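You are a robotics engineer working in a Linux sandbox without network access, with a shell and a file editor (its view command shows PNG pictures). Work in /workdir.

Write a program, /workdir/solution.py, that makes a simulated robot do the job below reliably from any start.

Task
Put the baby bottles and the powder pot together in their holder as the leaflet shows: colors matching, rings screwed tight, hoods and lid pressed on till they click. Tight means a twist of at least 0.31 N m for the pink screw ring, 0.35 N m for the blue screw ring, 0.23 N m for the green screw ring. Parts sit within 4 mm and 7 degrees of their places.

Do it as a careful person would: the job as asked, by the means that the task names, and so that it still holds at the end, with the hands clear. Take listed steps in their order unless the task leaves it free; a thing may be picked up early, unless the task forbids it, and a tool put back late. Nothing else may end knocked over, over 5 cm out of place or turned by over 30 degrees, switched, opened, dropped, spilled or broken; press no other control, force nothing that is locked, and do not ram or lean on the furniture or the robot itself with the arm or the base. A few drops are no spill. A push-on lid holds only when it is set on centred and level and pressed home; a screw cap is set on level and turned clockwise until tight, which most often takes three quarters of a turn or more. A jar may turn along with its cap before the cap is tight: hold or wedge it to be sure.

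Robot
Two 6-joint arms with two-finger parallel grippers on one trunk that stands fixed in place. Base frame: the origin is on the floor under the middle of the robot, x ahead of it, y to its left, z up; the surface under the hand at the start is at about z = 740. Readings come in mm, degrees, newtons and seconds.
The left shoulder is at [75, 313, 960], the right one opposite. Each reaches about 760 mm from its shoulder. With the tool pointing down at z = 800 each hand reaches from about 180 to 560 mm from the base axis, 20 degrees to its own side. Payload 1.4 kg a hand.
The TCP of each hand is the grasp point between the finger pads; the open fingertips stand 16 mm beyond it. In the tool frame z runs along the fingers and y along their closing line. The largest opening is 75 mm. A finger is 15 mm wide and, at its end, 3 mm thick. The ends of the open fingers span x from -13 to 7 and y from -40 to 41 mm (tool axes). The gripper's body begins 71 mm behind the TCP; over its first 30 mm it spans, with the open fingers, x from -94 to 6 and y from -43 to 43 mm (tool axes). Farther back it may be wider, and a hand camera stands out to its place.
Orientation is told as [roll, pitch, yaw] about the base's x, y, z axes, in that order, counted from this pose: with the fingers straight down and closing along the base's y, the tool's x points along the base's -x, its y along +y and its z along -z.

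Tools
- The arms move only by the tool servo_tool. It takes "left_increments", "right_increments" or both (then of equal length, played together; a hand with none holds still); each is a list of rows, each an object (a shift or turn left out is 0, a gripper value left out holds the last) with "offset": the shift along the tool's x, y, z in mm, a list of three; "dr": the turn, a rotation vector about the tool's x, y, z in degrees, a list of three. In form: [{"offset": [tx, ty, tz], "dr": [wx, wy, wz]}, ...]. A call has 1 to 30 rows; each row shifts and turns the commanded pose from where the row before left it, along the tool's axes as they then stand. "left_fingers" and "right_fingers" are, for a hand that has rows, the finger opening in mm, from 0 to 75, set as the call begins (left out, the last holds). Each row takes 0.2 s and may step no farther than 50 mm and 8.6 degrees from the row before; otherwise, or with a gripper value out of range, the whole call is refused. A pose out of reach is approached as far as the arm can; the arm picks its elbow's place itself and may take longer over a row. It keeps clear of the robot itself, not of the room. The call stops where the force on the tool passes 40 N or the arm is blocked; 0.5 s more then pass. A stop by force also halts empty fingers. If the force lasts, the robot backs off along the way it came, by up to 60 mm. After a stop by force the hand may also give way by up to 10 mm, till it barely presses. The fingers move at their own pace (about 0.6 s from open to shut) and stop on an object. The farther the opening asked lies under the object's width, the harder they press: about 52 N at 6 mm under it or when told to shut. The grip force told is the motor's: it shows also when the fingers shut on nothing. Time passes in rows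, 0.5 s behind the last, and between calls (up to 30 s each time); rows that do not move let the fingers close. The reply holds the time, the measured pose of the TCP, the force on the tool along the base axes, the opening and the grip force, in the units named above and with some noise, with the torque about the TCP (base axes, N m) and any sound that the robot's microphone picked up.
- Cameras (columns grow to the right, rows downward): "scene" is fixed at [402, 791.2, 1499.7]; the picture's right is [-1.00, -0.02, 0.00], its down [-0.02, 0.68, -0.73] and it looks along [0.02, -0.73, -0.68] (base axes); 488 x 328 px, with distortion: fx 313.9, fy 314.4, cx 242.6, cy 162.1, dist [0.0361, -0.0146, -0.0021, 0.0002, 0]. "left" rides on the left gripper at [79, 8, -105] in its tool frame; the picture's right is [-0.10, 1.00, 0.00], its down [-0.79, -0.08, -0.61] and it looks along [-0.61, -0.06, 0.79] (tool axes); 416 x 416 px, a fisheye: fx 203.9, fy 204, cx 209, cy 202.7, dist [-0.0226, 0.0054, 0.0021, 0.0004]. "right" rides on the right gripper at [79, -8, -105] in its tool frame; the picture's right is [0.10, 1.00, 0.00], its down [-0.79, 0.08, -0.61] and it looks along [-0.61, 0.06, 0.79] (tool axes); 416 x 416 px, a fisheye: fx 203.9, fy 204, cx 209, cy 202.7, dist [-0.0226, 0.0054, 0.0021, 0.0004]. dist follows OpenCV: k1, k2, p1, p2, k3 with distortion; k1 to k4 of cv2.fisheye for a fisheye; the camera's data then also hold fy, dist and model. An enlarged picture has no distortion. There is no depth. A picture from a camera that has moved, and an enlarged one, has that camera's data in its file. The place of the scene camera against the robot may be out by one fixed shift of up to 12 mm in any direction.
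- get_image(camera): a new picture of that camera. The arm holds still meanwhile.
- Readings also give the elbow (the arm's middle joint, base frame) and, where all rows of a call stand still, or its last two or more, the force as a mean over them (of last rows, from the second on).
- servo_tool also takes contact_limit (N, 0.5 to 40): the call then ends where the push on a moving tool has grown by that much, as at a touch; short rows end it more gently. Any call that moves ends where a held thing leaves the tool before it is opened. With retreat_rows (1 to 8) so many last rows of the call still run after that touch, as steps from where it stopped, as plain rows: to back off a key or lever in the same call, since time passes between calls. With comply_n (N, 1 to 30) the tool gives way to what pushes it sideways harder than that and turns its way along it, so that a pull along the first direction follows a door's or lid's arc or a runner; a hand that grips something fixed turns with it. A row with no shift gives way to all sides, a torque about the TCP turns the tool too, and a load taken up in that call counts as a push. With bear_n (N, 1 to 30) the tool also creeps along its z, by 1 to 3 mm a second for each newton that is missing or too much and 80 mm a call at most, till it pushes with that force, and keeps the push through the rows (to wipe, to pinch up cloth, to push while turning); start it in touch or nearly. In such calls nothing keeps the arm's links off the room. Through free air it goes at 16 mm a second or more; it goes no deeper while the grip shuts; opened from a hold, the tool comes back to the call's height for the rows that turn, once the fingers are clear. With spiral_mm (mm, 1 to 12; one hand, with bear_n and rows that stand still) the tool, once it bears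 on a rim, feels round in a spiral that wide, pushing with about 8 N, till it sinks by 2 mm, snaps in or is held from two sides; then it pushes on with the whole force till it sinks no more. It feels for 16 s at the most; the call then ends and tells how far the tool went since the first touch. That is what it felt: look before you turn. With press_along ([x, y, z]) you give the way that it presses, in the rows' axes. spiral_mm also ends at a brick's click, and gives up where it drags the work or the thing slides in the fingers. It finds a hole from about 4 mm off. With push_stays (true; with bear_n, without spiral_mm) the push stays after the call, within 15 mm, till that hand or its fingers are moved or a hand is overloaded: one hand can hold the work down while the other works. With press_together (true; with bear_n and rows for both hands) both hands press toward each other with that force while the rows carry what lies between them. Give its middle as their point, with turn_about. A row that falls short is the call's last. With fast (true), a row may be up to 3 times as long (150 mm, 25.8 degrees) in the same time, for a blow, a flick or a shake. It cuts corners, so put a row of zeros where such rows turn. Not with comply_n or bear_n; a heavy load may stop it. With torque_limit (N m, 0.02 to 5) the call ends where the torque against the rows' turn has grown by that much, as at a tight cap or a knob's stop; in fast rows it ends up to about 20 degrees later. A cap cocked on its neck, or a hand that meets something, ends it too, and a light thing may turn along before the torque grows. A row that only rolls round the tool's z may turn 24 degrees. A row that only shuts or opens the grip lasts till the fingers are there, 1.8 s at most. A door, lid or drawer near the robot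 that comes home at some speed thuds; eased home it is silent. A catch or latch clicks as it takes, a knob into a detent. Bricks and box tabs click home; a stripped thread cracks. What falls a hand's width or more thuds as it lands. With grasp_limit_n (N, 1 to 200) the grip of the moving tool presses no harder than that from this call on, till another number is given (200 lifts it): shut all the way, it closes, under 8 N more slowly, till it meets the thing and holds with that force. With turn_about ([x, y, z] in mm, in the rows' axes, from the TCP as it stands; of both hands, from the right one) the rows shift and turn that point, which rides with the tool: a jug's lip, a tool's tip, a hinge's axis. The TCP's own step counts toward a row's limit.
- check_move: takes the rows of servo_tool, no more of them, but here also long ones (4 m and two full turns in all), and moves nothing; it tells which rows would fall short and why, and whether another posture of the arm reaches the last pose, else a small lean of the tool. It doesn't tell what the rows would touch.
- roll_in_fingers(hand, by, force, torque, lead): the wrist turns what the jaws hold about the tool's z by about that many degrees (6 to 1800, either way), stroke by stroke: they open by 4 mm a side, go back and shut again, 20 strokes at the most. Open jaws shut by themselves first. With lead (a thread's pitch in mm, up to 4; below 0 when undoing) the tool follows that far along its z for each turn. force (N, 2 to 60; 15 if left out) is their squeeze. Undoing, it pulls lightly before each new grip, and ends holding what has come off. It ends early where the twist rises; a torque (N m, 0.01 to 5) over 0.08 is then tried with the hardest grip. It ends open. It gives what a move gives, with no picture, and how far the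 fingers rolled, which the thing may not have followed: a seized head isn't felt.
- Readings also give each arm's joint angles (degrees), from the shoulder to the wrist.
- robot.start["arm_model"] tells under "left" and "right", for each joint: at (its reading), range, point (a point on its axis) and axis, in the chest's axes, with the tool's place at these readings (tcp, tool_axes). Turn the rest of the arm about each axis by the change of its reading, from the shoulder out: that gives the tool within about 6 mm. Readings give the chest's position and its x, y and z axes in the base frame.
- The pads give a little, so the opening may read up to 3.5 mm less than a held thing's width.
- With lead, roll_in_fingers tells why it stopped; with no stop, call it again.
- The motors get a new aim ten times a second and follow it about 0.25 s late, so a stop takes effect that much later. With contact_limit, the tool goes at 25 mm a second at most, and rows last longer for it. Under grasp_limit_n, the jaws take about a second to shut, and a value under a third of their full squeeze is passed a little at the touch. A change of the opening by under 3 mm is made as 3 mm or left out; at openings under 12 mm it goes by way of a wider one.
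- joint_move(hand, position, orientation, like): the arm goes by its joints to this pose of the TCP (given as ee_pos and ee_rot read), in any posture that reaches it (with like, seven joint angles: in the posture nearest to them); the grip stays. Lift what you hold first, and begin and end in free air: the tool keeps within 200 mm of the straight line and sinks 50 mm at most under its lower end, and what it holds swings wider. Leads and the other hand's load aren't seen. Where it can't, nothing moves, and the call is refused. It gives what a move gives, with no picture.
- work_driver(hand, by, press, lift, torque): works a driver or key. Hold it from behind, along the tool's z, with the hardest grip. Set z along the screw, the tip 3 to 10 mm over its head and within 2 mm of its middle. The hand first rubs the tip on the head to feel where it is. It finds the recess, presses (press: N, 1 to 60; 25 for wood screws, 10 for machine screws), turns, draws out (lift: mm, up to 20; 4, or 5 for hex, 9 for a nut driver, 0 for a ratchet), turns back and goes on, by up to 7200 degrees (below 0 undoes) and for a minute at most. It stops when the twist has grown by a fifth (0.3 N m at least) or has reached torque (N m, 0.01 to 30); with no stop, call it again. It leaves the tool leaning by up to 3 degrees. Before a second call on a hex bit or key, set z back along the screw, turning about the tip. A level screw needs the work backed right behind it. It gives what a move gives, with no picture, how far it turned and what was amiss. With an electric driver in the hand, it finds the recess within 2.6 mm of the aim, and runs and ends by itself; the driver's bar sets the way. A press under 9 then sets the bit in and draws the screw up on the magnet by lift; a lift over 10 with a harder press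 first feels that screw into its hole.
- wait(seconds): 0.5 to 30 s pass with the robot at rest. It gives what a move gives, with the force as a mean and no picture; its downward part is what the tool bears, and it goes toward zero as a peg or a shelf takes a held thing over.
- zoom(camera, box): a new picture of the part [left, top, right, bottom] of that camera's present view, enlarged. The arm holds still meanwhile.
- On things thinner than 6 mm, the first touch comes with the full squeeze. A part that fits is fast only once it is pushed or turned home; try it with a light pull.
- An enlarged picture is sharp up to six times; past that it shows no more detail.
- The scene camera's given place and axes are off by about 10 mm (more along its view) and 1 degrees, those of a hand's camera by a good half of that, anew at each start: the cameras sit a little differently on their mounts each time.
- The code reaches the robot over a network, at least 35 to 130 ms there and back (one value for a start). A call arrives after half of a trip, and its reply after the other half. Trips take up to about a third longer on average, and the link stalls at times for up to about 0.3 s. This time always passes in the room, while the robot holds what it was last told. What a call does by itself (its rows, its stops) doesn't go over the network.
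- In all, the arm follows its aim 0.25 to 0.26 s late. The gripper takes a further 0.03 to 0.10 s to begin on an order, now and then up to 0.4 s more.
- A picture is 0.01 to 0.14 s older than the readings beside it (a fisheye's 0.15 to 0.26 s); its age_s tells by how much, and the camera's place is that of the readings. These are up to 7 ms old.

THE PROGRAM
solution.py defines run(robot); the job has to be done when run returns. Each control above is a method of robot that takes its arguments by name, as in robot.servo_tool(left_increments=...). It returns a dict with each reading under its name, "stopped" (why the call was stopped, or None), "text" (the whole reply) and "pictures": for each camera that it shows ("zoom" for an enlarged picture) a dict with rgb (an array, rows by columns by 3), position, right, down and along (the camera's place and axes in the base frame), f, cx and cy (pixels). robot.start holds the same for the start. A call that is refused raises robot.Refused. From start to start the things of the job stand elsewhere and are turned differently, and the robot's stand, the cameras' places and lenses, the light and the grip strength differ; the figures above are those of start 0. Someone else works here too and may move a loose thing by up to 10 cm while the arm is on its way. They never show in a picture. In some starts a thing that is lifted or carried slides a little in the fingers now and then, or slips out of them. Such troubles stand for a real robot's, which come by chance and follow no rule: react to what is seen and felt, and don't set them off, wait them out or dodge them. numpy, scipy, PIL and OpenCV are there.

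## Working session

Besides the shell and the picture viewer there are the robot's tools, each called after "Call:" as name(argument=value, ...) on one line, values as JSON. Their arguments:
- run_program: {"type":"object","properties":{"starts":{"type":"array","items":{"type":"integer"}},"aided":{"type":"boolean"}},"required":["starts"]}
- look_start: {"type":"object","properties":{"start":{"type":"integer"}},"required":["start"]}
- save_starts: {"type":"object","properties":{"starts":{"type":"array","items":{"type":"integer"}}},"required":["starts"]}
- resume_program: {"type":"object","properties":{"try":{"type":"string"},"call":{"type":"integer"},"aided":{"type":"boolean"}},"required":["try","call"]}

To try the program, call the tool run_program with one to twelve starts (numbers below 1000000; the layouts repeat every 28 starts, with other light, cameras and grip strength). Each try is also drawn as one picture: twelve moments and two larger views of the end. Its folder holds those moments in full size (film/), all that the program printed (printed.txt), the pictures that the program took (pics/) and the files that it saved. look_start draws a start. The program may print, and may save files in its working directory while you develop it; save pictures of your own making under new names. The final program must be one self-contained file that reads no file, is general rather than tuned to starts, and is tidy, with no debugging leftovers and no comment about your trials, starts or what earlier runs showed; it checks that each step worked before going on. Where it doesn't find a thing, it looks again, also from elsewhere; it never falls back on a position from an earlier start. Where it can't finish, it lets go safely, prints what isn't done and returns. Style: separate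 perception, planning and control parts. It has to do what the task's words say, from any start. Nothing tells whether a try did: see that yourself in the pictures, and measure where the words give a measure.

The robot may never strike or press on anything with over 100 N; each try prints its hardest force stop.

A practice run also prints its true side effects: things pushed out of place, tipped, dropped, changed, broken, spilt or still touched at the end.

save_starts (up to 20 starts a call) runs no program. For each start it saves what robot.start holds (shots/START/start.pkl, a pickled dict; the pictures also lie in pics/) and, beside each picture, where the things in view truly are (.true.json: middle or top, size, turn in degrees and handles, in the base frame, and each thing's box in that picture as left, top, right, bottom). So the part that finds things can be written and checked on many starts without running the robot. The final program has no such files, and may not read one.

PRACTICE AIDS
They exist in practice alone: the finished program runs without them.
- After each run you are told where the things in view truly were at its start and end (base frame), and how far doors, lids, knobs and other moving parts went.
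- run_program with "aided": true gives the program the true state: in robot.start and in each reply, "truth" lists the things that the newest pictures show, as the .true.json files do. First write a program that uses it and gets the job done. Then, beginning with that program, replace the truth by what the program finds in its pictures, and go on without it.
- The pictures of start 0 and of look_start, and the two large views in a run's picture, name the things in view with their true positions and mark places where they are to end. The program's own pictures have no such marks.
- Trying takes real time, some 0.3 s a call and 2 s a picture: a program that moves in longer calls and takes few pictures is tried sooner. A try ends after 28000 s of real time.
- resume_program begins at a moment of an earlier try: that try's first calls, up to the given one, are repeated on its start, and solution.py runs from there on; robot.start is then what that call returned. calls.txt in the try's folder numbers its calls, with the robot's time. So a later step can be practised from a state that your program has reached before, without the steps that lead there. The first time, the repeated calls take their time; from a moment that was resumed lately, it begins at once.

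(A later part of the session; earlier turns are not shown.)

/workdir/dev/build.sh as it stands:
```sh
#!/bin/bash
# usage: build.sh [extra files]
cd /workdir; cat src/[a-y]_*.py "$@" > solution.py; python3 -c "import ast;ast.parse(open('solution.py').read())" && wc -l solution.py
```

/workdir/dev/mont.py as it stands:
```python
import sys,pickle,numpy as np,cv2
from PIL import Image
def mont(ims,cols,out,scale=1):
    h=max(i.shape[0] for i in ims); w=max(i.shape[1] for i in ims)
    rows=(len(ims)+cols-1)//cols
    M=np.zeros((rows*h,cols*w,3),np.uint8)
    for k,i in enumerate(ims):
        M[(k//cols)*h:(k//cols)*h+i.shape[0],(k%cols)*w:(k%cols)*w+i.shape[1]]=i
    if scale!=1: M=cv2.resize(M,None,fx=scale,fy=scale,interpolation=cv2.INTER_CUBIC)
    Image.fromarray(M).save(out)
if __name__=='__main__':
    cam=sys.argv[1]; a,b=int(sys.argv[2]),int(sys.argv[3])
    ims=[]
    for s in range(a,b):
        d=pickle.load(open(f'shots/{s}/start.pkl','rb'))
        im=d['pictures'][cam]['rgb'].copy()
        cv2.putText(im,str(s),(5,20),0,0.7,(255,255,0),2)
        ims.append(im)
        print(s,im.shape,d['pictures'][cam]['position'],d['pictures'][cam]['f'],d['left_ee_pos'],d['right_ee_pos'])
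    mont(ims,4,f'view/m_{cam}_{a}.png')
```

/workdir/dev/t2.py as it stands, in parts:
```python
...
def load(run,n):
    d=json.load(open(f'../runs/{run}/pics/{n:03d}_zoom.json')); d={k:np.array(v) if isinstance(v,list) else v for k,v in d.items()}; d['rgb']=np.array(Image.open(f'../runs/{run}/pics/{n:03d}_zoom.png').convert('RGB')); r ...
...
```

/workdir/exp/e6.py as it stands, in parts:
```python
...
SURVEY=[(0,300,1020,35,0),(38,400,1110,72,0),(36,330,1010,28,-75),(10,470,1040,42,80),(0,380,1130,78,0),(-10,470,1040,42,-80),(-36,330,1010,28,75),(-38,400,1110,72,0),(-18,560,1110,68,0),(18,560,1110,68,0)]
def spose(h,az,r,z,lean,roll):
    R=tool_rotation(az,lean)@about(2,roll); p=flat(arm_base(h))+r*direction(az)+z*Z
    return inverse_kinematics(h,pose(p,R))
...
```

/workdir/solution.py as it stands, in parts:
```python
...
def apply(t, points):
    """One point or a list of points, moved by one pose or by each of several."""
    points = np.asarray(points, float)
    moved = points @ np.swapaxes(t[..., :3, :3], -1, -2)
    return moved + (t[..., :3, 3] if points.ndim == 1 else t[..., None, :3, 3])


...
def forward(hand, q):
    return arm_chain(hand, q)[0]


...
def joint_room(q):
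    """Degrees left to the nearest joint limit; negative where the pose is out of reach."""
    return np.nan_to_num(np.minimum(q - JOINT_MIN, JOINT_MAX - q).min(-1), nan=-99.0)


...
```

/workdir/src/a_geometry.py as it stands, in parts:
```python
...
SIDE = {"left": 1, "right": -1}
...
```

```bash
cd /workdir/dev && cat > t5.py <<'EOF'
from lib import *
s=sys.argv[1]
L=pickle.load(open(glob.glob(f'../runs/01[0-2]_start{s}/log.pkl')[0],'rb'))
mont([x['pic']['rgb'] for x in L if x['tag']=='survey'],5,'../view/a.png',0.95)
for h in SIDE:
    print(np.array([x['q']-x['goal'] for x in L if x['tag']=='survey' and x['h']==h]))
EOF
python3 t5.py 7
```

```text
[[-0.08 -0.18 -0.01 -0.06  0.71 -0.21]
 [ 0.01  0.08 -0.34  0.24 -0.23 -0.03]
 [-0.15  0.58 -0.14 -0.04  0.02 -0.25]
 [ 0.03 -0.17  0.23  0.26 -0.03 -0.16]
 [ 0.03 -0.25 -0.02  0.1  -0.21  0.22]
 [-0.01  0.1   0.23  0.09 -0.    0.05]
 [ 0.21 -0.38  0.48  0.12 -0.01  0.03]
 [-0.08  0.03  0.    0.18 -0.1   0.02]
 [-0.16 -0.42  0.77 -0.26  0.11 -0.01]
 [ 0.26  0.11 -0.13  0.31  0.61 -0.29]]
[[ 0.14 -0.3   0.04  0.06 -0.39 -0.03]
 [ 0.13 -0.45 -0.01  0.56  0.4   0.1 ]
 [-0.01  0.37  0.32 -0.12 -0.1  -0.23]
 [ 0.2  -0.06  0.22 -0.41 -0.    0.14]
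 [-0.32  0.22 -0.13 -0.09 -0.1   0.09]
 [-0.16 -0.07  0.05  0.22 -0.33 -0.06]
 [ 0.02 -0.13  0.14 -0.22 -0.    0.29]
 [-0.   -0.07  0.11 -0.02  0.21 -0.11]
 [-0.02 -0.11  0.08 -0.07 -0.21  0.08]
 [-0.13 -0.12  0.18 -0.16  0.19  0.01]]
```

View /workdir/view/a.png

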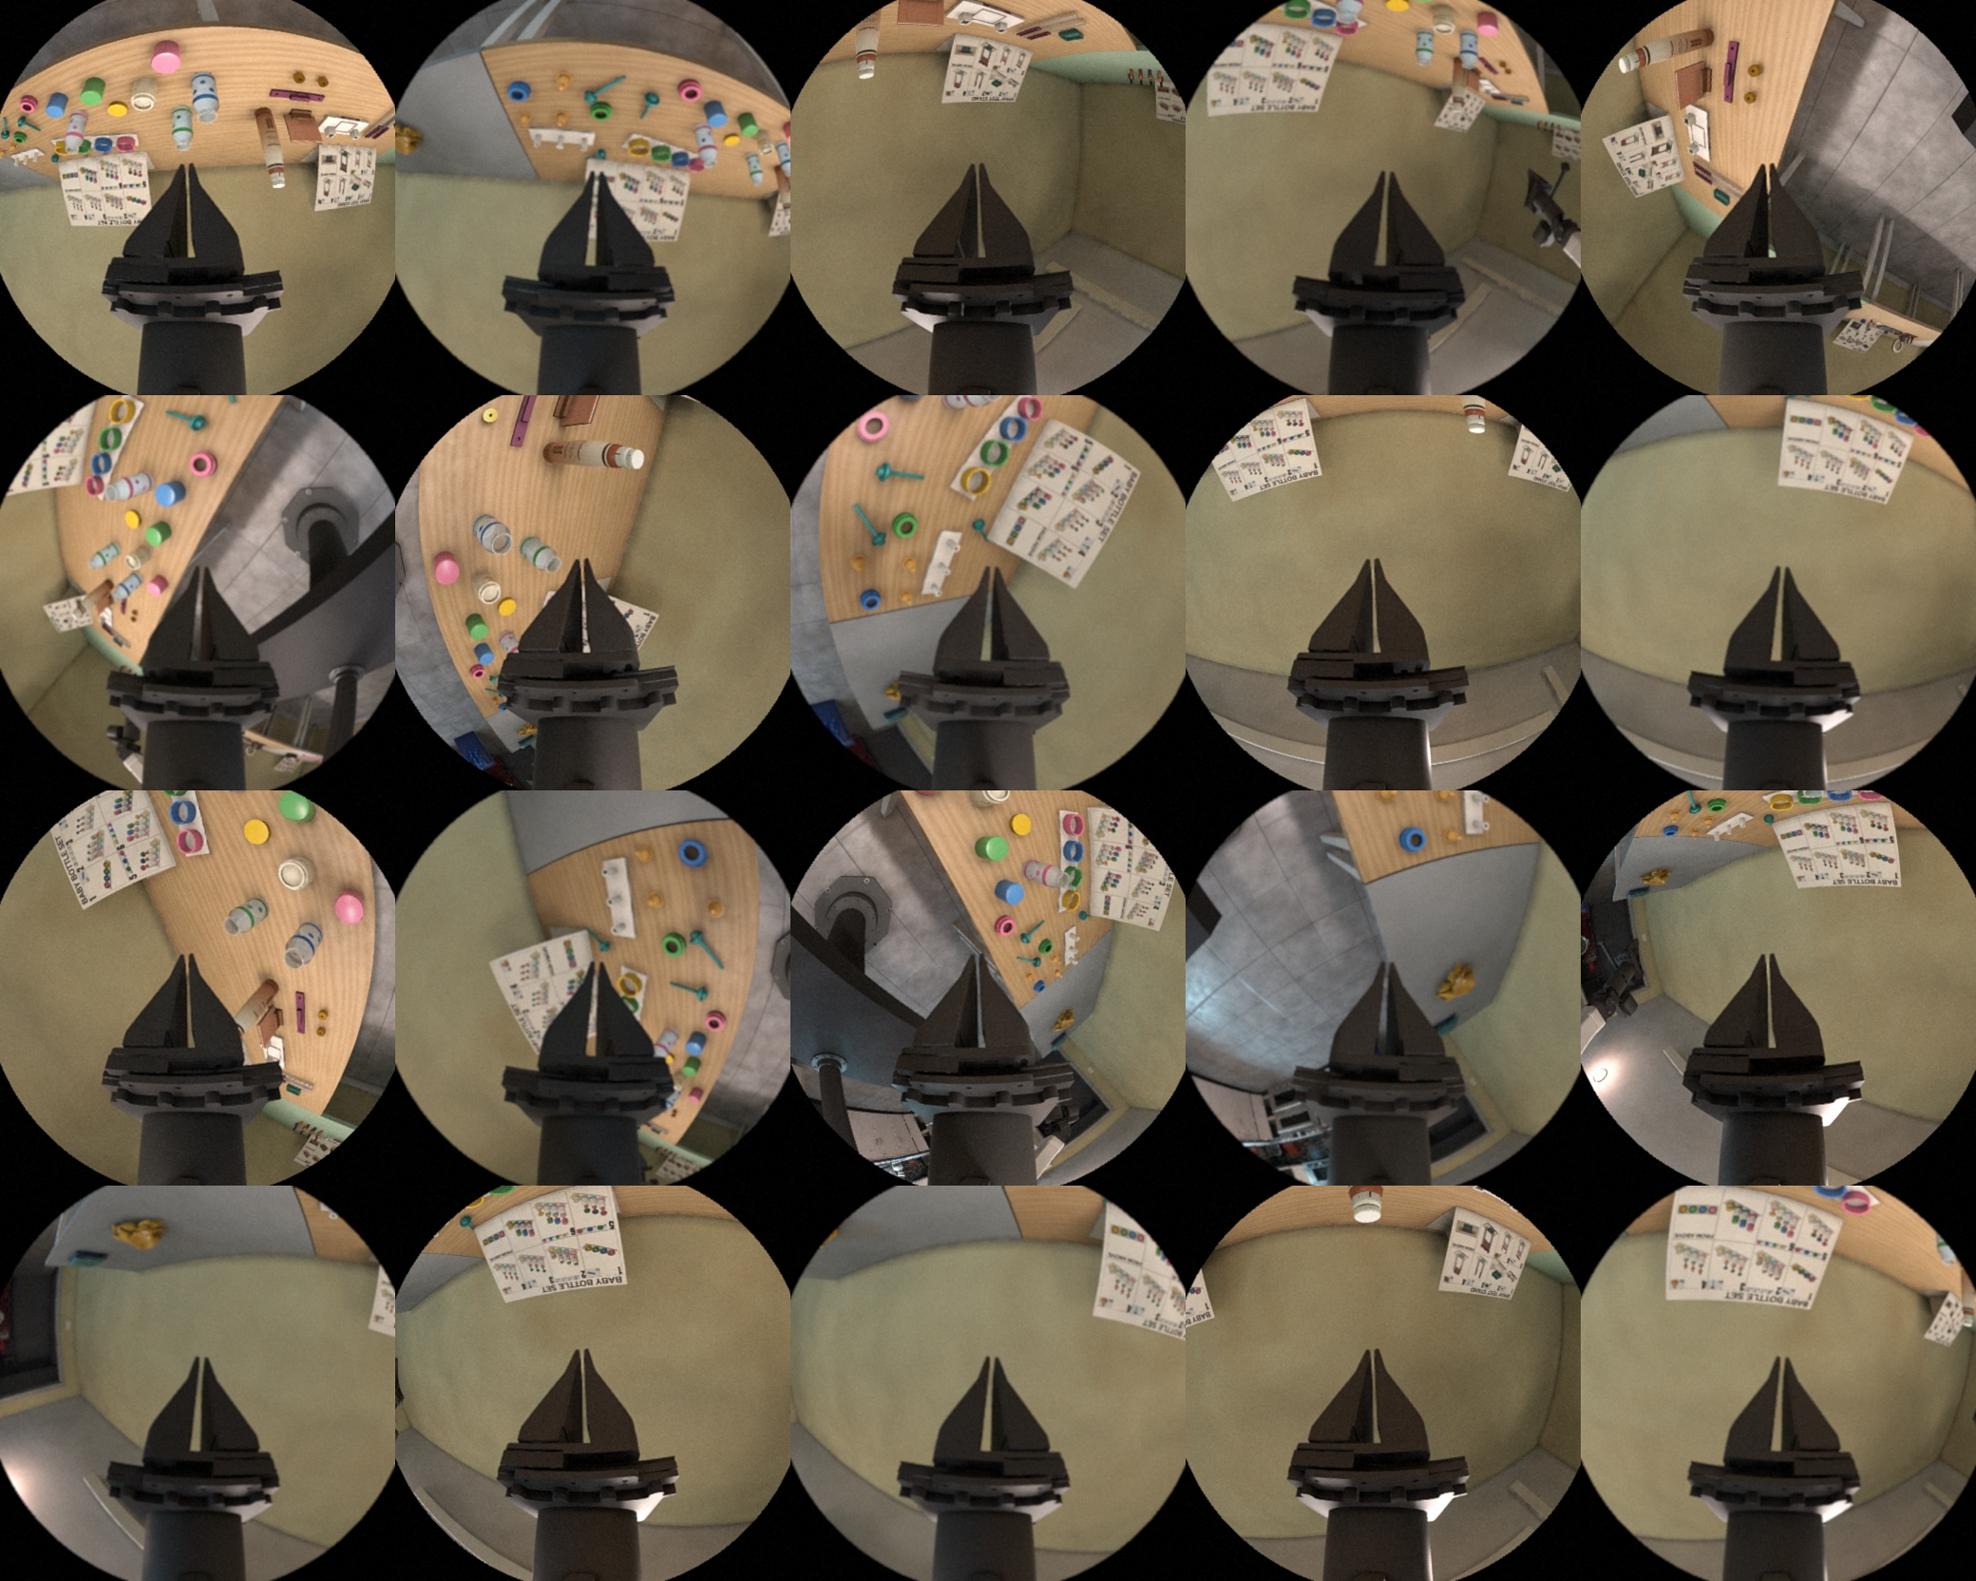

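```bash
cd /workdir && sed -i 's/^SURVEY=.*/SURVEY=[(0,260,1000,8,0),(20,250,1000,8,70),(35,300,1015,14,0),(22,470,1025,24,-70),(15,470,1025,24,80),(0,460,1025,20,0),(-15,470,1025,24,-80),(-22,470,1025,24,70),(-35,300,1015,14,0),(-20,250,1000,8,-70)]/' exp/e6.py && dev/build.sh exp/e6.py; python3 - <<'EOF'
exec(open('/workdir/solution.py').read())
for v in SURVEY:
    for h in ['left']:
        q=spose(h,*v); T=forward(h,q); print(v,h,q,joint_room(q).round(),apply(T,[88,0,-118]).round(),T[:3,3].round())
EOF
rm -rf runs/010_* runs/00[2-7]_*/film
```

```text
816 solution.py
(0, 260, 1000, 8, 0) left [-0.   -0.28 99.48 72.81 90.    0.  ] 15.0 [ 216.  300. 1105.] [ 320.  300. 1000.]
(20, 250, 1000, 8, 70) left [-10.29  -7.93 107.47  72.58  91.34 -60.39] 15.0 [ 223.  447. 1113.] [ 295.  386. 1000.]
(35, 300, 1015, 14, 0) left [-35.     3.21  92.52  70.27  90.    -0.  ] 18.0 [ 212.  407. 1108.] [ 306.  472. 1015.]
(22, 470, 1025, 24, -70) left [-27.67  27.63  63.12  65.36  87.7   64.81] 23.0 [ 457.  371. 1121.] [ 496.  476. 1025.]
(15, 470, 1025, 24, 80) left [ -8.96  25.68  66.71  63.74  92.45 -74.48] 24.0 [ 432.  489. 1127.] [ 514.  422. 1025.]
(0, 460, 1025, 20, 0) left [-0.   39.77 39.91 80.32 90.    0.  ] 8.0 [ 397.  300. 1106.] [ 520.  300. 1025.]
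(-15, 470, 1025, 24, -80) left [ 8.96 25.68 66.71 63.74 87.55 74.48] 24.0 [ 432.  111. 1127.] [ 514.  178. 1025.]
(-22, 470, 1025, 24, 70) left [ 27.67  27.63  63.12  65.36  92.3  -64.81] 23.0 [ 457.  229. 1121.] [ 496.  124. 1025.]
(-35, 300, 1015, 14, 0) left [35.    3.21 92.52 70.27 90.    0.  ] 18.0 [ 212.  193. 1108.] [ 306.  128. 1015.]
(-20, 250, 1000, 8, -70) left [ 10.29  -7.93 107.47  72.58  88.66  60.39] 15.0 [ 223.  153. 1113.] [ 295.  214. 1000.]
```

Call:
run_program(starts=[0,2,7,8,9,11,20,24])

```text
start 0: the program ran to its end; ended at 45 s after 37 calls; force stops 0; side effects: none; picture: runs/011_start0/film.png
truly, at the start (base frame, mm): bottle holder middle [600.0, 23.0, 757.0], turned -66.0 degrees; pink baby bottle middle [633.0, 255.0, 796.0], turned 160.0 degrees; vent tube middle [409.0, -47.0, 752.0], turned 4.0 degrees; rubber teat middle [674.0, -373.0, 758.0], turned 14.0 degrees; blue baby bottle middle [395.0, 67.0, 796.0], turned 125.0 degrees; vent tube middle [371.0, -323.0, 752.0], turned 7.0 degrees; rubber teat middle [345.0, -61.0, 758.0], turned -119.0 degrees; green baby bottle middle [533.0, 301.0, 796.0], turned -98.0 degrees; vent tube middle [421.0, -395.0, 752.0], turned -19.0 degrees; rubber teat middle [720.0, -191.0, 758.0], turned -131.0 degrees; milk powder pot middle [536.0, 406.0, 770.0], turned -33.0 degrees; pink screw ring middle [448.0, -148.0, 751.0], turned -165.0 degrees; pink bottle hood middle [390.0, 429.0, 762.0], turned 141.0 degrees; blue screw ring middle [342.0, -149.0, 751.0], turned -34.0 degrees; blue bottle hood middle [446.0, 303.0, 762.0], turned -9.0 degrees; green screw ring middle [448.0, -256.0, 751.0], turned 102.0 degrees
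truly, at the end (base frame, mm): bottle holder middle [600.0, 23.0, 757.0], turned -66.0 degrees; pink baby bottle middle [633.0, 255.0, 796.0], turned 160.0 degrees; vent tube middle [409.0, -47.0, 752.0], turned 4.0 degrees; rubber teat middle [674.0, -373.0, 758.0], turned 14.0 degrees; blue baby bottle middle [395.0, 67.0, 796.0], turned 125.0 degrees; vent tube middle [371.0, -323.0, 752.0], turned 7.0 degrees; rubber teat middle [345.0, -61.0, 758.0], turned -119.0 degrees; green baby bottle middle [533.0, 301.0, 796.0], turned -98.0 degrees; vent tube middle [421.0, -395.0, 752.0], turned -19.0 degrees; rubber teat middle [720.0, -191.0, 758.0], turned -131.0 degrees; milk powder pot middle [536.0, 406.0, 770.0], turned -33.0 degrees; pink screw ring middle [448.0, -148.0, 751.0], turned -165.0 degrees; pink bottle hood middle [390.0, 429.0, 762.0], turned 141.0 degrees; blue screw ring middle [342.0, -149.0, 751.0], turned -34.0 degrees; blue bottle hood middle [446.0, 303.0, 762.0], turned -9.0 degrees; green screw ring middle [448.0, -256.0, 751.0], turned 102.0 degrees

start 2: the program ran to its end; ended at 44 s after 37 calls; force stops 0; side effects: none; picture: runs/011_start2/film.png
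truly, at the start (base frame, mm): bottle holder middle [460.0, 12.0, 757.0], turned -89.0 degrees; pink baby bottle middle [360.0, 172.0, 796.0], turned 95.0 degrees; vent tube middle [591.0, -400.0, 752.0], turned 7.0 degrees; rubber teat middle [557.0, -181.0, 758.0], turned -104.0 degrees; blue baby bottle middle [352.0, -50.0, 796.0], turned 70.0 degrees; vent tube middle [459.0, -330.0, 752.0], turned -79.0 degrees; rubber teat middle [334.0, -320.0, 758.0], turned -177.0 degrees; green baby bottle middle [553.0, 429.0, 796.0], turned -143.0 degrees; vent tube middle [385.0, -177.0, 752.0], turned 57.0 degrees; rubber teat middle [294.0, -132.0, 758.0], turned -20.0 degrees; milk powder pot middle [477.0, 237.0, 770.0], turned -9.0 degrees; pink screw ring middle [581.0, -41.0, 751.0], turned -2.0 degrees; pink bottle hood middle [331.0, 439.0, 762.0], turned -29.0 degrees; blue screw ring middle [328.0, -237.0, 751.0], turned -63.0 degrees; blue bottle hood middle [322.0, 247.0, 762.0], turned 16.0 degrees; green screw ring middle [453.0, -429.0, 751.0], turned -172.0 degrees
truly, at the end (base frame, mm): bottle holder middle [460.0, 12.0, 757.0], turned -89.0 degrees; pink baby bottle middle [360.0, 172.0, 796.0], turned 95.0 degrees; vent tube middle [591.0, -400.0, 752.0], turned 7.0 degrees; rubber teat middle [557.0, -181.0, 758.0], turned -104.0 degrees; blue baby bottle middle [352.0, -50.0, 796.0], turned 70.0 degrees; vent tube middle [459.0, -330.0, 752.0], turned -79.0 degrees; rubber teat middle [334.0, -320.0, 758.0], turned -177.0 degrees; green baby bottle middle [553.0, 429.0, 796.0], turned -143.0 degrees; vent tube middle [385.0, -177.0, 752.0], turned 57.0 degrees; rubber teat middle [294.0, -132.0, 758.0], turned -20.0 degrees; milk powder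 pot middle [477.0, 237.0, 770.0], turned -9.0 degrees; pink screw ring middle [581.0, -41.0, 751.0], turned -2.0 degrees; pink bottle hood middle [331.0, 439.0, 762.0], turned -29.0 degrees; blue screw ring middle [328.0, -237.0, 751.0], turned -63.0 degrees; blue bottle hood middle [322.0, 247.0, 762.0], turned 16.0 degrees; green screw ring middle [453.0, -429.0, 751.0], turned -172.0 degrees

start 7: the program ran to its end; ended at 44 s after 37 calls; force stops 0; side effects: none; picture: runs/011_start7/film.png
truly, at the start (base frame, mm): bottle holder middle [732.0, -46.0, 757.0], turned -104.0 degrees; pink baby bottle middle [585.0, -9.0, 796.0], turned 23.0 degrees; vent tube middle [542.0, -186.0, 752.0], turned -97.0 degrees; rubber teat middle [485.0, -372.0, 758.0], turned -41.0 degrees; blue baby bottle middle [536.0, 331.0, 796.0], turned 24.0 degrees; vent tube middle [800.0, -290.0, 752.0], turned -128.0 degrees; rubber teat middle [610.0, -385.0, 758.0], turned -98.0 degrees; green baby bottle middle [651.0, 272.0, 796.0], turned -148.0 degrees; vent tube middle [499.0, -287.0, 752.0], turned 39.0 degrees; rubber teat middle [616.0, -485.0, 758.0], turned 87.0 degrees; milk powder pot middle [532.0, 202.0, 770.0], turned -24.0 degrees; pink screw ring middle [463.0, -111.0, 751.0], turned -1.0 degrees; pink bottle hood middle [446.0, 265.0, 762.0], turned -79.0 degrees; blue screw ring middle [516.0, -475.0, 751.0], turned 115.0 degrees; blue bottle hood middle [499.0, -24.0, 762.0], turned -127.0 degrees; green screw ring middle [577.0, -288.0, 751.0], turned -63.0 degrees
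truly, at the end (base frame, mm): bottle holder middle [732.0, -46.0, 757.0], turned -104.0 degrees; pink baby bottle middle [585.0, -9.0, 796.0], turned 23.0 degrees; vent tube middle [542.0, -186.0, 752.0], turned -97.0 degrees; rubber teat middle [485.0, -372.0, 758.0], turned -41.0 degrees; blue baby bottle middle [536.0, 331.0, 796.0], turned 24.0 degrees; vent tube middle [800.0, -290.0, 752.0], turned -128.0 degrees; rubber teat middle [610.0, -385.0, 758.0], turned -98.0 degrees; green baby bottle middle [651.0, 272.0, 796.0], turned -148.0 degrees; vent tube middle [499.0, -287.0, 752.0], turned 39.0 degrees; rubber teat middle [616.0, -485.0, 758.0], turned 87.0 degrees; milk powder pot middle [532.0, 202.0, 770.0], turned -24.0 degrees; pink screw ring middle [463.0, -111.0, 751.0], turned -1.0 degrees; pink bottle hood middle [446.0, 265.0, 762.0], turned -79.0 degrees; blue screw ring middle [516.0, -475.0, 751.0], turned 115.0 degrees; blue bottle hood middle [499.0, -24.0, 762.0], turned -127.0 degrees; green screw ring middle [577.0, -288.0, 751.0], turned -63.0 degrees

start 8: the program ran to its end; ended at 45 s after 37 calls; force stops 0; side effects: none; picture: runs/011_start8/film.png
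truly, at the start (base frame, mm): bottle holder middle [410.0, -128.0, 757.0], turned -88.0 degrees; pink baby bottle middle [434.0, 183.0, 796.0], turned 178.0 degrees; vent tube middle [469.0, -521.0, 756.0], turned -96.0 degrees; rubber teat middle [320.0, -58.0, 758.0], turned -122.0 degrees; blue baby bottle middle [537.0, 233.0, 796.0], turned -177.0 degrees; vent tube middle [230.0, -509.0, 752.0], turned 8.0 degrees; rubber teat middle [234.0, -235.0, 758.0], turned -69.0 degrees; green baby bottle middle [521.0, -50.0, 796.0], turned -141.0 degrees; vent tube middle [356.0, -355.0, 752.0], turned 36.0 degrees; rubber teat middle [316.0, -495.0, 758.0], turned 90.0 degrees; milk powder pot middle [581.0, 99.0, 770.0], turned 103.0 degrees; pink screw ring middle [306.0, -151.0, 751.0], turned -19.0 degrees; pink bottle hood middle [420.0, 97.0, 762.0], turned -115.0 degrees; blue screw ring middle [310.0, -242.0, 751.0], turned -157.0 degrees; blue bottle hood middle [294.0, 125.0, 762.0], turned -166.0 degrees; green screw ring middle [267.0, -391.0, 751.0], turned -53.0 degrees
truly, at the end (base frame, mm): bottle holder middle [410.0, -128.0, 757.0], turned -88.0 degrees; pink baby bottle middle [434.0, 183.0, 796.0], turned 178.0 degrees; vent tube middle [469.0, -521.0, 756.0], turned -96.0 degrees; rubber teat middle [320.0, -58.0, 758.0], turned -122.0 degrees; blue baby bottle middle [537.0, 233.0, 796.0], turned -177.0 degrees; vent tube middle [230.0, -509.0, 752.0], turned 8.0 degrees; rubber teat middle [234.0, -235.0, 758.0], turned -69.0 degrees; green baby bottle middle [521.0, -50.0, 796.0], turned -141.0 degrees; vent tube middle [356.0, -355.0, 752.0], turned 36.0 degrees; rubber teat middle [316.0, -495.0, 758.0], turned 90.0 degrees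; milk powder pot middle [581.0, 99.0, 770.0], turned 103.0 degrees; pink screw ring middle [306.0, -151.0, 751.0], turned -19.0 degrees; pink bottle hood middle [420.0, 97.0, 762.0], turned -115.0 degrees; blue screw ring middle [310.0, -242.0, 751.0], turned -157.0 degrees; blue bottle hood middle [294.0, 125.0, 762.0], turned -166.0 degrees; green screw ring middle [267.0, -391.0, 751.0], turned -53.0 degrees

start 9: the program ran to its end; ended at 44 s after 37 calls; force stops 0; side effects: none; picture: runs/011_start9/film.png
truly, at the start (base frame, mm): bottle holder middle [414.0, 205.0, 757.0], turned 0.0 degrees; pink baby bottle middle [359.0, 442.0, 796.0], turned -100.0 degrees; vent tube middle [502.0, -107.0, 800.0], turned -142.0 degrees; rubber teat middle [317.0, -171.0, 758.0], turned -104.0 degrees; blue baby bottle middle [551.0, 302.0, 796.0], turned 93.0 degrees; vent tube middle [229.0, 47.0, 752.0], turned -21.0 degrees; rubber teat middle [356.0, -1.0, 758.0], turned -106.0 degrees; green baby bottle middle [541.0, 598.0, 796.0], turned 64.0 degrees; vent tube middle [566.0, -245.0, 752.0], turned 154.0 degrees; rubber teat middle [417.0, 2.0, 758.0], turned -155.0 degrees; milk powder pot middle [550.0, 513.0, 770.0], turned 98.0 degrees; pink screw ring middle [340.0, 332.0, 751.0], turned 33.0 degrees; pink bottle hood middle [325.0, 554.0, 762.0], turned 9.0 degrees; blue screw ring middle [382.0, 92.0, 751.0], turned 96.0 degrees; blue bottle hood middle [376.0, 688.0, 762.0], turned 70.0 degrees; green screw ring middle [645.0, -104.0, 751.0], turned 106.0 degrees
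truly, at the end (base frame, mm): bottle holder middle [414.0, 205.0, 757.0], turned 0.0 degrees; pink baby bottle middle [359.0, 442.0, 796.0], turned -100.0 degrees; vent tube middle [502.0, -107.0, 800.0], turned -142.0 degrees; rubber teat middle [317.0, -171.0, 758.0], turned -104.0 degrees; blue baby bottle middle [551.0, 302.0, 796.0], turned 93.0 degrees; vent tube middle [229.0, 47.0, 752.0], turned -21.0 degrees; rubber teat middle [356.0, -1.0, 758.0], turned -106.0 degrees; green baby bottle middle [541.0, 598.0, 796.0], turned 64.0 degrees; vent tube middle [566.0, -245.0, 752.0], turned 154.0 degrees; rubber teat middle [417.0, 2.0, 758.0], turned -155.0 degrees; milk powder pot middle [550.0, 513.0, 770.0], turned 98.0 degrees; pink screw ring middle [340.0, 332.0, 751.0], turned 33.0 degrees; pink bottle hood middle [325.0, 554.0, 762.0], turned 9.0 degrees; blue screw ring middle [382.0, 92.0, 751.0], turned 96.0 degrees; blue bottle hood middle [376.0, 688.0, 762.0], turned 70.0 degrees; green screw ring middle [645.0, -104.0, 751.0], turned 106.0 degrees

start 11: the program ran to its end; ended at 46 s after 37 calls; force stops 0; side effects: none; picture: runs/011_start11/film.png
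truly, at the start (base frame, mm): bottle holder middle [566.0, 30.0, 757.0], turned -91.0 degrees; pink baby bottle middle [720.0, 413.0, 796.0], turned 9.0 degrees; vent tube middle [671.0, -362.0, 752.0], turned -117.0 degrees; rubber teat middle [424.0, -233.0, 758.0], turned -31.0 degrees; blue baby bottle middle [441.0, 161.0, 796.0], turned -152.0 degrees; vent tube middle [412.0, -403.0, 752.0], turned 109.0 degrees; rubber teat middle [414.0, -171.0, 758.0], turned 66.0 degrees; green baby bottle middle [672.0, 247.0, 796.0], turned 60.0 degrees; vent tube middle [471.0, -59.0, 752.0], turned 17.0 degrees; rubber teat middle [494.0, -405.0, 758.0], turned 123.0 degrees; milk powder pot middle [731.0, 114.0, 770.0], turned -175.0 degrees; pink screw ring middle [391.0, 64.0, 751.0], turned 150.0 degrees; pink bottle hood middle [443.0, 386.0, 762.0], turned 2.0 degrees; blue screw ring middle [781.0, -264.0, 751.0], turned 176.0 degrees; blue bottle hood middle [541.0, 301.0, 762.0], turned -42.0 degrees; green screw ring middle [517.0, -206.0, 751.0], turned 48.0 degrees
truly, at the end (base frame, mm): bottle holder middle [566.0, 30.0, 757.0], turned -91.0 degrees; pink baby bottle middle [720.0, 413.0, 796.0], turned 9.0 degrees; vent tube middle [671.0, -362.0, 752.0], turned -117.0 degrees; rubber teat middle [424.0, -233.0, 758.0], turned -31.0 degrees; blue baby bottle middle [441.0, 161.0, 796.0], turned -152.0 degrees; vent tube middle [412.0, -403.0, 752.0], turned 109.0 degrees; rubber teat middle [414.0, -171.0, 758.0], turned 66.0 degrees; green baby bottle middle [672.0, 247.0, 796.0], turned 60.0 degrees; vent tube middle [471.0, -59.0, 752.0], turned 17.0 degrees; rubber teat middle [494.0, -405.0, 758.0], turned 123.0 degrees; milk powder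 pot middle [731.0, 114.0, 770.0], turned -175.0 degrees; pink screw ring middle [391.0, 64.0, 751.0], turned 150.0 degrees; pink bottle hood middle [443.0, 386.0, 762.0], turned 2.0 degrees; blue screw ring middle [781.0, -264.0, 751.0], turned 176.0 degrees; blue bottle hood middle [541.0, 301.0, 762.0], turned -42.0 degrees; green screw ring middle [517.0, -206.0, 751.0], turned 48.0 degrees

start 20: the program ran to its end; ended at 44 s after 37 calls; force stops 0; side effects: none; picture: runs/011_start20/film.png
truly, at the start (base frame, mm): bottle holder middle [393.0, -203.0, 757.0], turned -89.0 degrees; pink baby bottle middle [376.0, 174.0, 796.0], turned -142.0 degrees; vent tube middle [565.0, -282.0, 752.0], turned -114.0 degrees; rubber teat middle [244.0, -109.0, 758.0], turned 109.0 degrees; blue baby bottle middle [345.0, 16.0, 796.0], turned -98.0 degrees; vent tube middle [441.0, -524.0, 756.0], turned -123.0 degrees; rubber teat middle [389.0, -434.0, 758.0], turned 12.0 degrees; green baby bottle middle [290.0, 112.0, 796.0], turned -101.0 degrees; vent tube middle [564.0, -497.0, 752.0], turned -172.0 degrees; rubber teat middle [321.0, -574.0, 758.0], turned -122.0 degrees; milk powder pot middle [515.0, -174.0, 770.0], turned 19.0 degrees; pink screw ring middle [595.0, -593.0, 751.0], turned 151.0 degrees; pink bottle hood middle [523.0, 172.0, 762.0], turned -131.0 degrees; blue screw ring middle [308.0, -444.0, 751.0], turned 37.0 degrees; blue bottle hood middle [266.0, 12.0, 762.0], turned -115.0 degrees; green screw ring middle [272.0, -333.0, 751.0], turned 86.0 degrees
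truly, at the end (base frame, mm): bottle holder middle [393.0, -203.0, 757.0], turned -89.0 degrees; pink baby bottle middle [376.0, 174.0, 796.0], turned -142.0 degrees; vent tube middle [565.0, -282.0, 752.0], turned -114.0 degrees; rubber teat middle [244.0, -109.0, 758.0], turned 109.0 degrees; blue baby bottle middle [345.0, 16.0, 796.0], turned -98.0 degrees; vent tube middle [441.0, -524.0, 756.0], turned -123.0 degrees; rubber teat middle [389.0, -434.0, 758.0], turned 12.0 degrees; green baby bottle middle [290.0, 112.0, 796.0], turned -101.0 degrees; vent tube middle [564.0, -497.0, 752.0], turned -172.0 degrees; rubber teat middle [321.0, -574.0, 758.0], turned -122.0 degrees; milk powder pot middle [515.0, -174.0, 770.0], turned 19.0 degrees; pink screw ring middle [595.0, -593.0, 751.0], turned 151.0 degrees; pink bottle hood middle [523.0, 172.0, 762.0], turned -131.0 degrees; blue screw ring middle [308.0, -444.0, 751.0], turned 37.0 degrees; blue bottle hood middle [266.0, 12.0, 762.0], turned -115.0 degrees; green screw ring middle [272.0, -333.0, 751.0], turned 86.0 degrees

start 24: the program ran to its end; ended at 43 s after 37 calls; force stops 0; side effects: none; picture: runs/011_start24/film.png
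truly, at the start (base frame, mm): bottle holder middle [534.0, 120.0, 757.0], turned -90.0 degrees; pink baby bottle middle [779.0, 335.0, 796.0], turned -55.0 degrees; vent tube middle [653.0, -117.0, 752.0], turned 0.0 degrees; rubber teat middle [681.0, 39.0, 758.0], turned -45.0 degrees; blue baby bottle middle [656.0, 176.0, 796.0], turned 80.0 degrees; vent tube middle [321.0, 3.0, 752.0], turned 1.0 degrees; rubber teat middle [427.0, -194.0, 758.0], turned -89.0 degrees; green baby bottle middle [391.0, 217.0, 796.0], turned 128.0 degrees; vent tube middle [370.0, -297.0, 752.0], turned 60.0 degrees; rubber teat middle [435.0, 22.0, 758.0], turned -179.0 degrees; milk powder pot middle [577.0, 542.0, 770.0], turned 78.0 degrees; pink screw ring middle [389.0, 112.0, 751.0], turned -74.0 degrees; pink bottle hood middle [501.0, 371.0, 762.0], turned -69.0 degrees; blue screw ring middle [510.0, -272.0, 751.0], turned 171.0 degrees; blue bottle hood middle [628.0, 320.0, 762.0], turned -152.0 degrees; green screw ring middle [410.0, -85.0, 751.0], turned -174.0 degrees
truly, at the end (base frame, mm): bottle holder middle [534.0, 120.0, 757.0], turned -90.0 degrees; pink baby bottle middle [779.0, 335.0, 796.0], turned -55.0 degrees; vent tube middle [653.0, -117.0, 752.0], turned 0.0 degrees; rubber teat middle [681.0, 39.0, 758.0], turned -45.0 degrees; blue baby bottle middle [656.0, 176.0, 796.0], turned 80.0 degrees; vent tube middle [321.0, 3.0, 752.0], turned 1.0 degrees; rubber teat middle [427.0, -194.0, 758.0], turned -89.0 degrees; green baby bottle middle [391.0, 217.0, 796.0], turned 128.0 degrees; vent tube middle [370.0, -297.0, 752.0], turned 60.0 degrees; rubber teat middle [435.0, 22.0, 758.0], turned -179.0 degrees; milk powder pot middle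 [577.0, 542.0, 770.0], turned 78.0 degrees; pink screw ring middle [389.0, 112.0, 751.0], turned -74.0 degrees; pink bottle hood middle [501.0, 371.0, 762.0], turned -69.0 degrees; blue screw ring middle [510.0, -272.0, 751.0], turned 171.0 degrees; blue bottle hood middle [628.0, 320.0, 762.0], turned -152.0 degrees; green screw ring middle [410.0, -85.0, 751.0], turned -174.0 degrees
```

```bash
cd /workdir/dev && cat > t5.py <<'EOF'
from lib import *
s=sys.argv[1]
L=pickle.load(open(glob.glob(f'../runs/011_start{s}/log.pkl')[0],'rb'))
mont([x['pic']['rgb'][:330] for x in L if x['tag']=='survey'],5,'../view/a.png',0.9)
EOF
python3 t5.py 9
```

```text
(no output)
```

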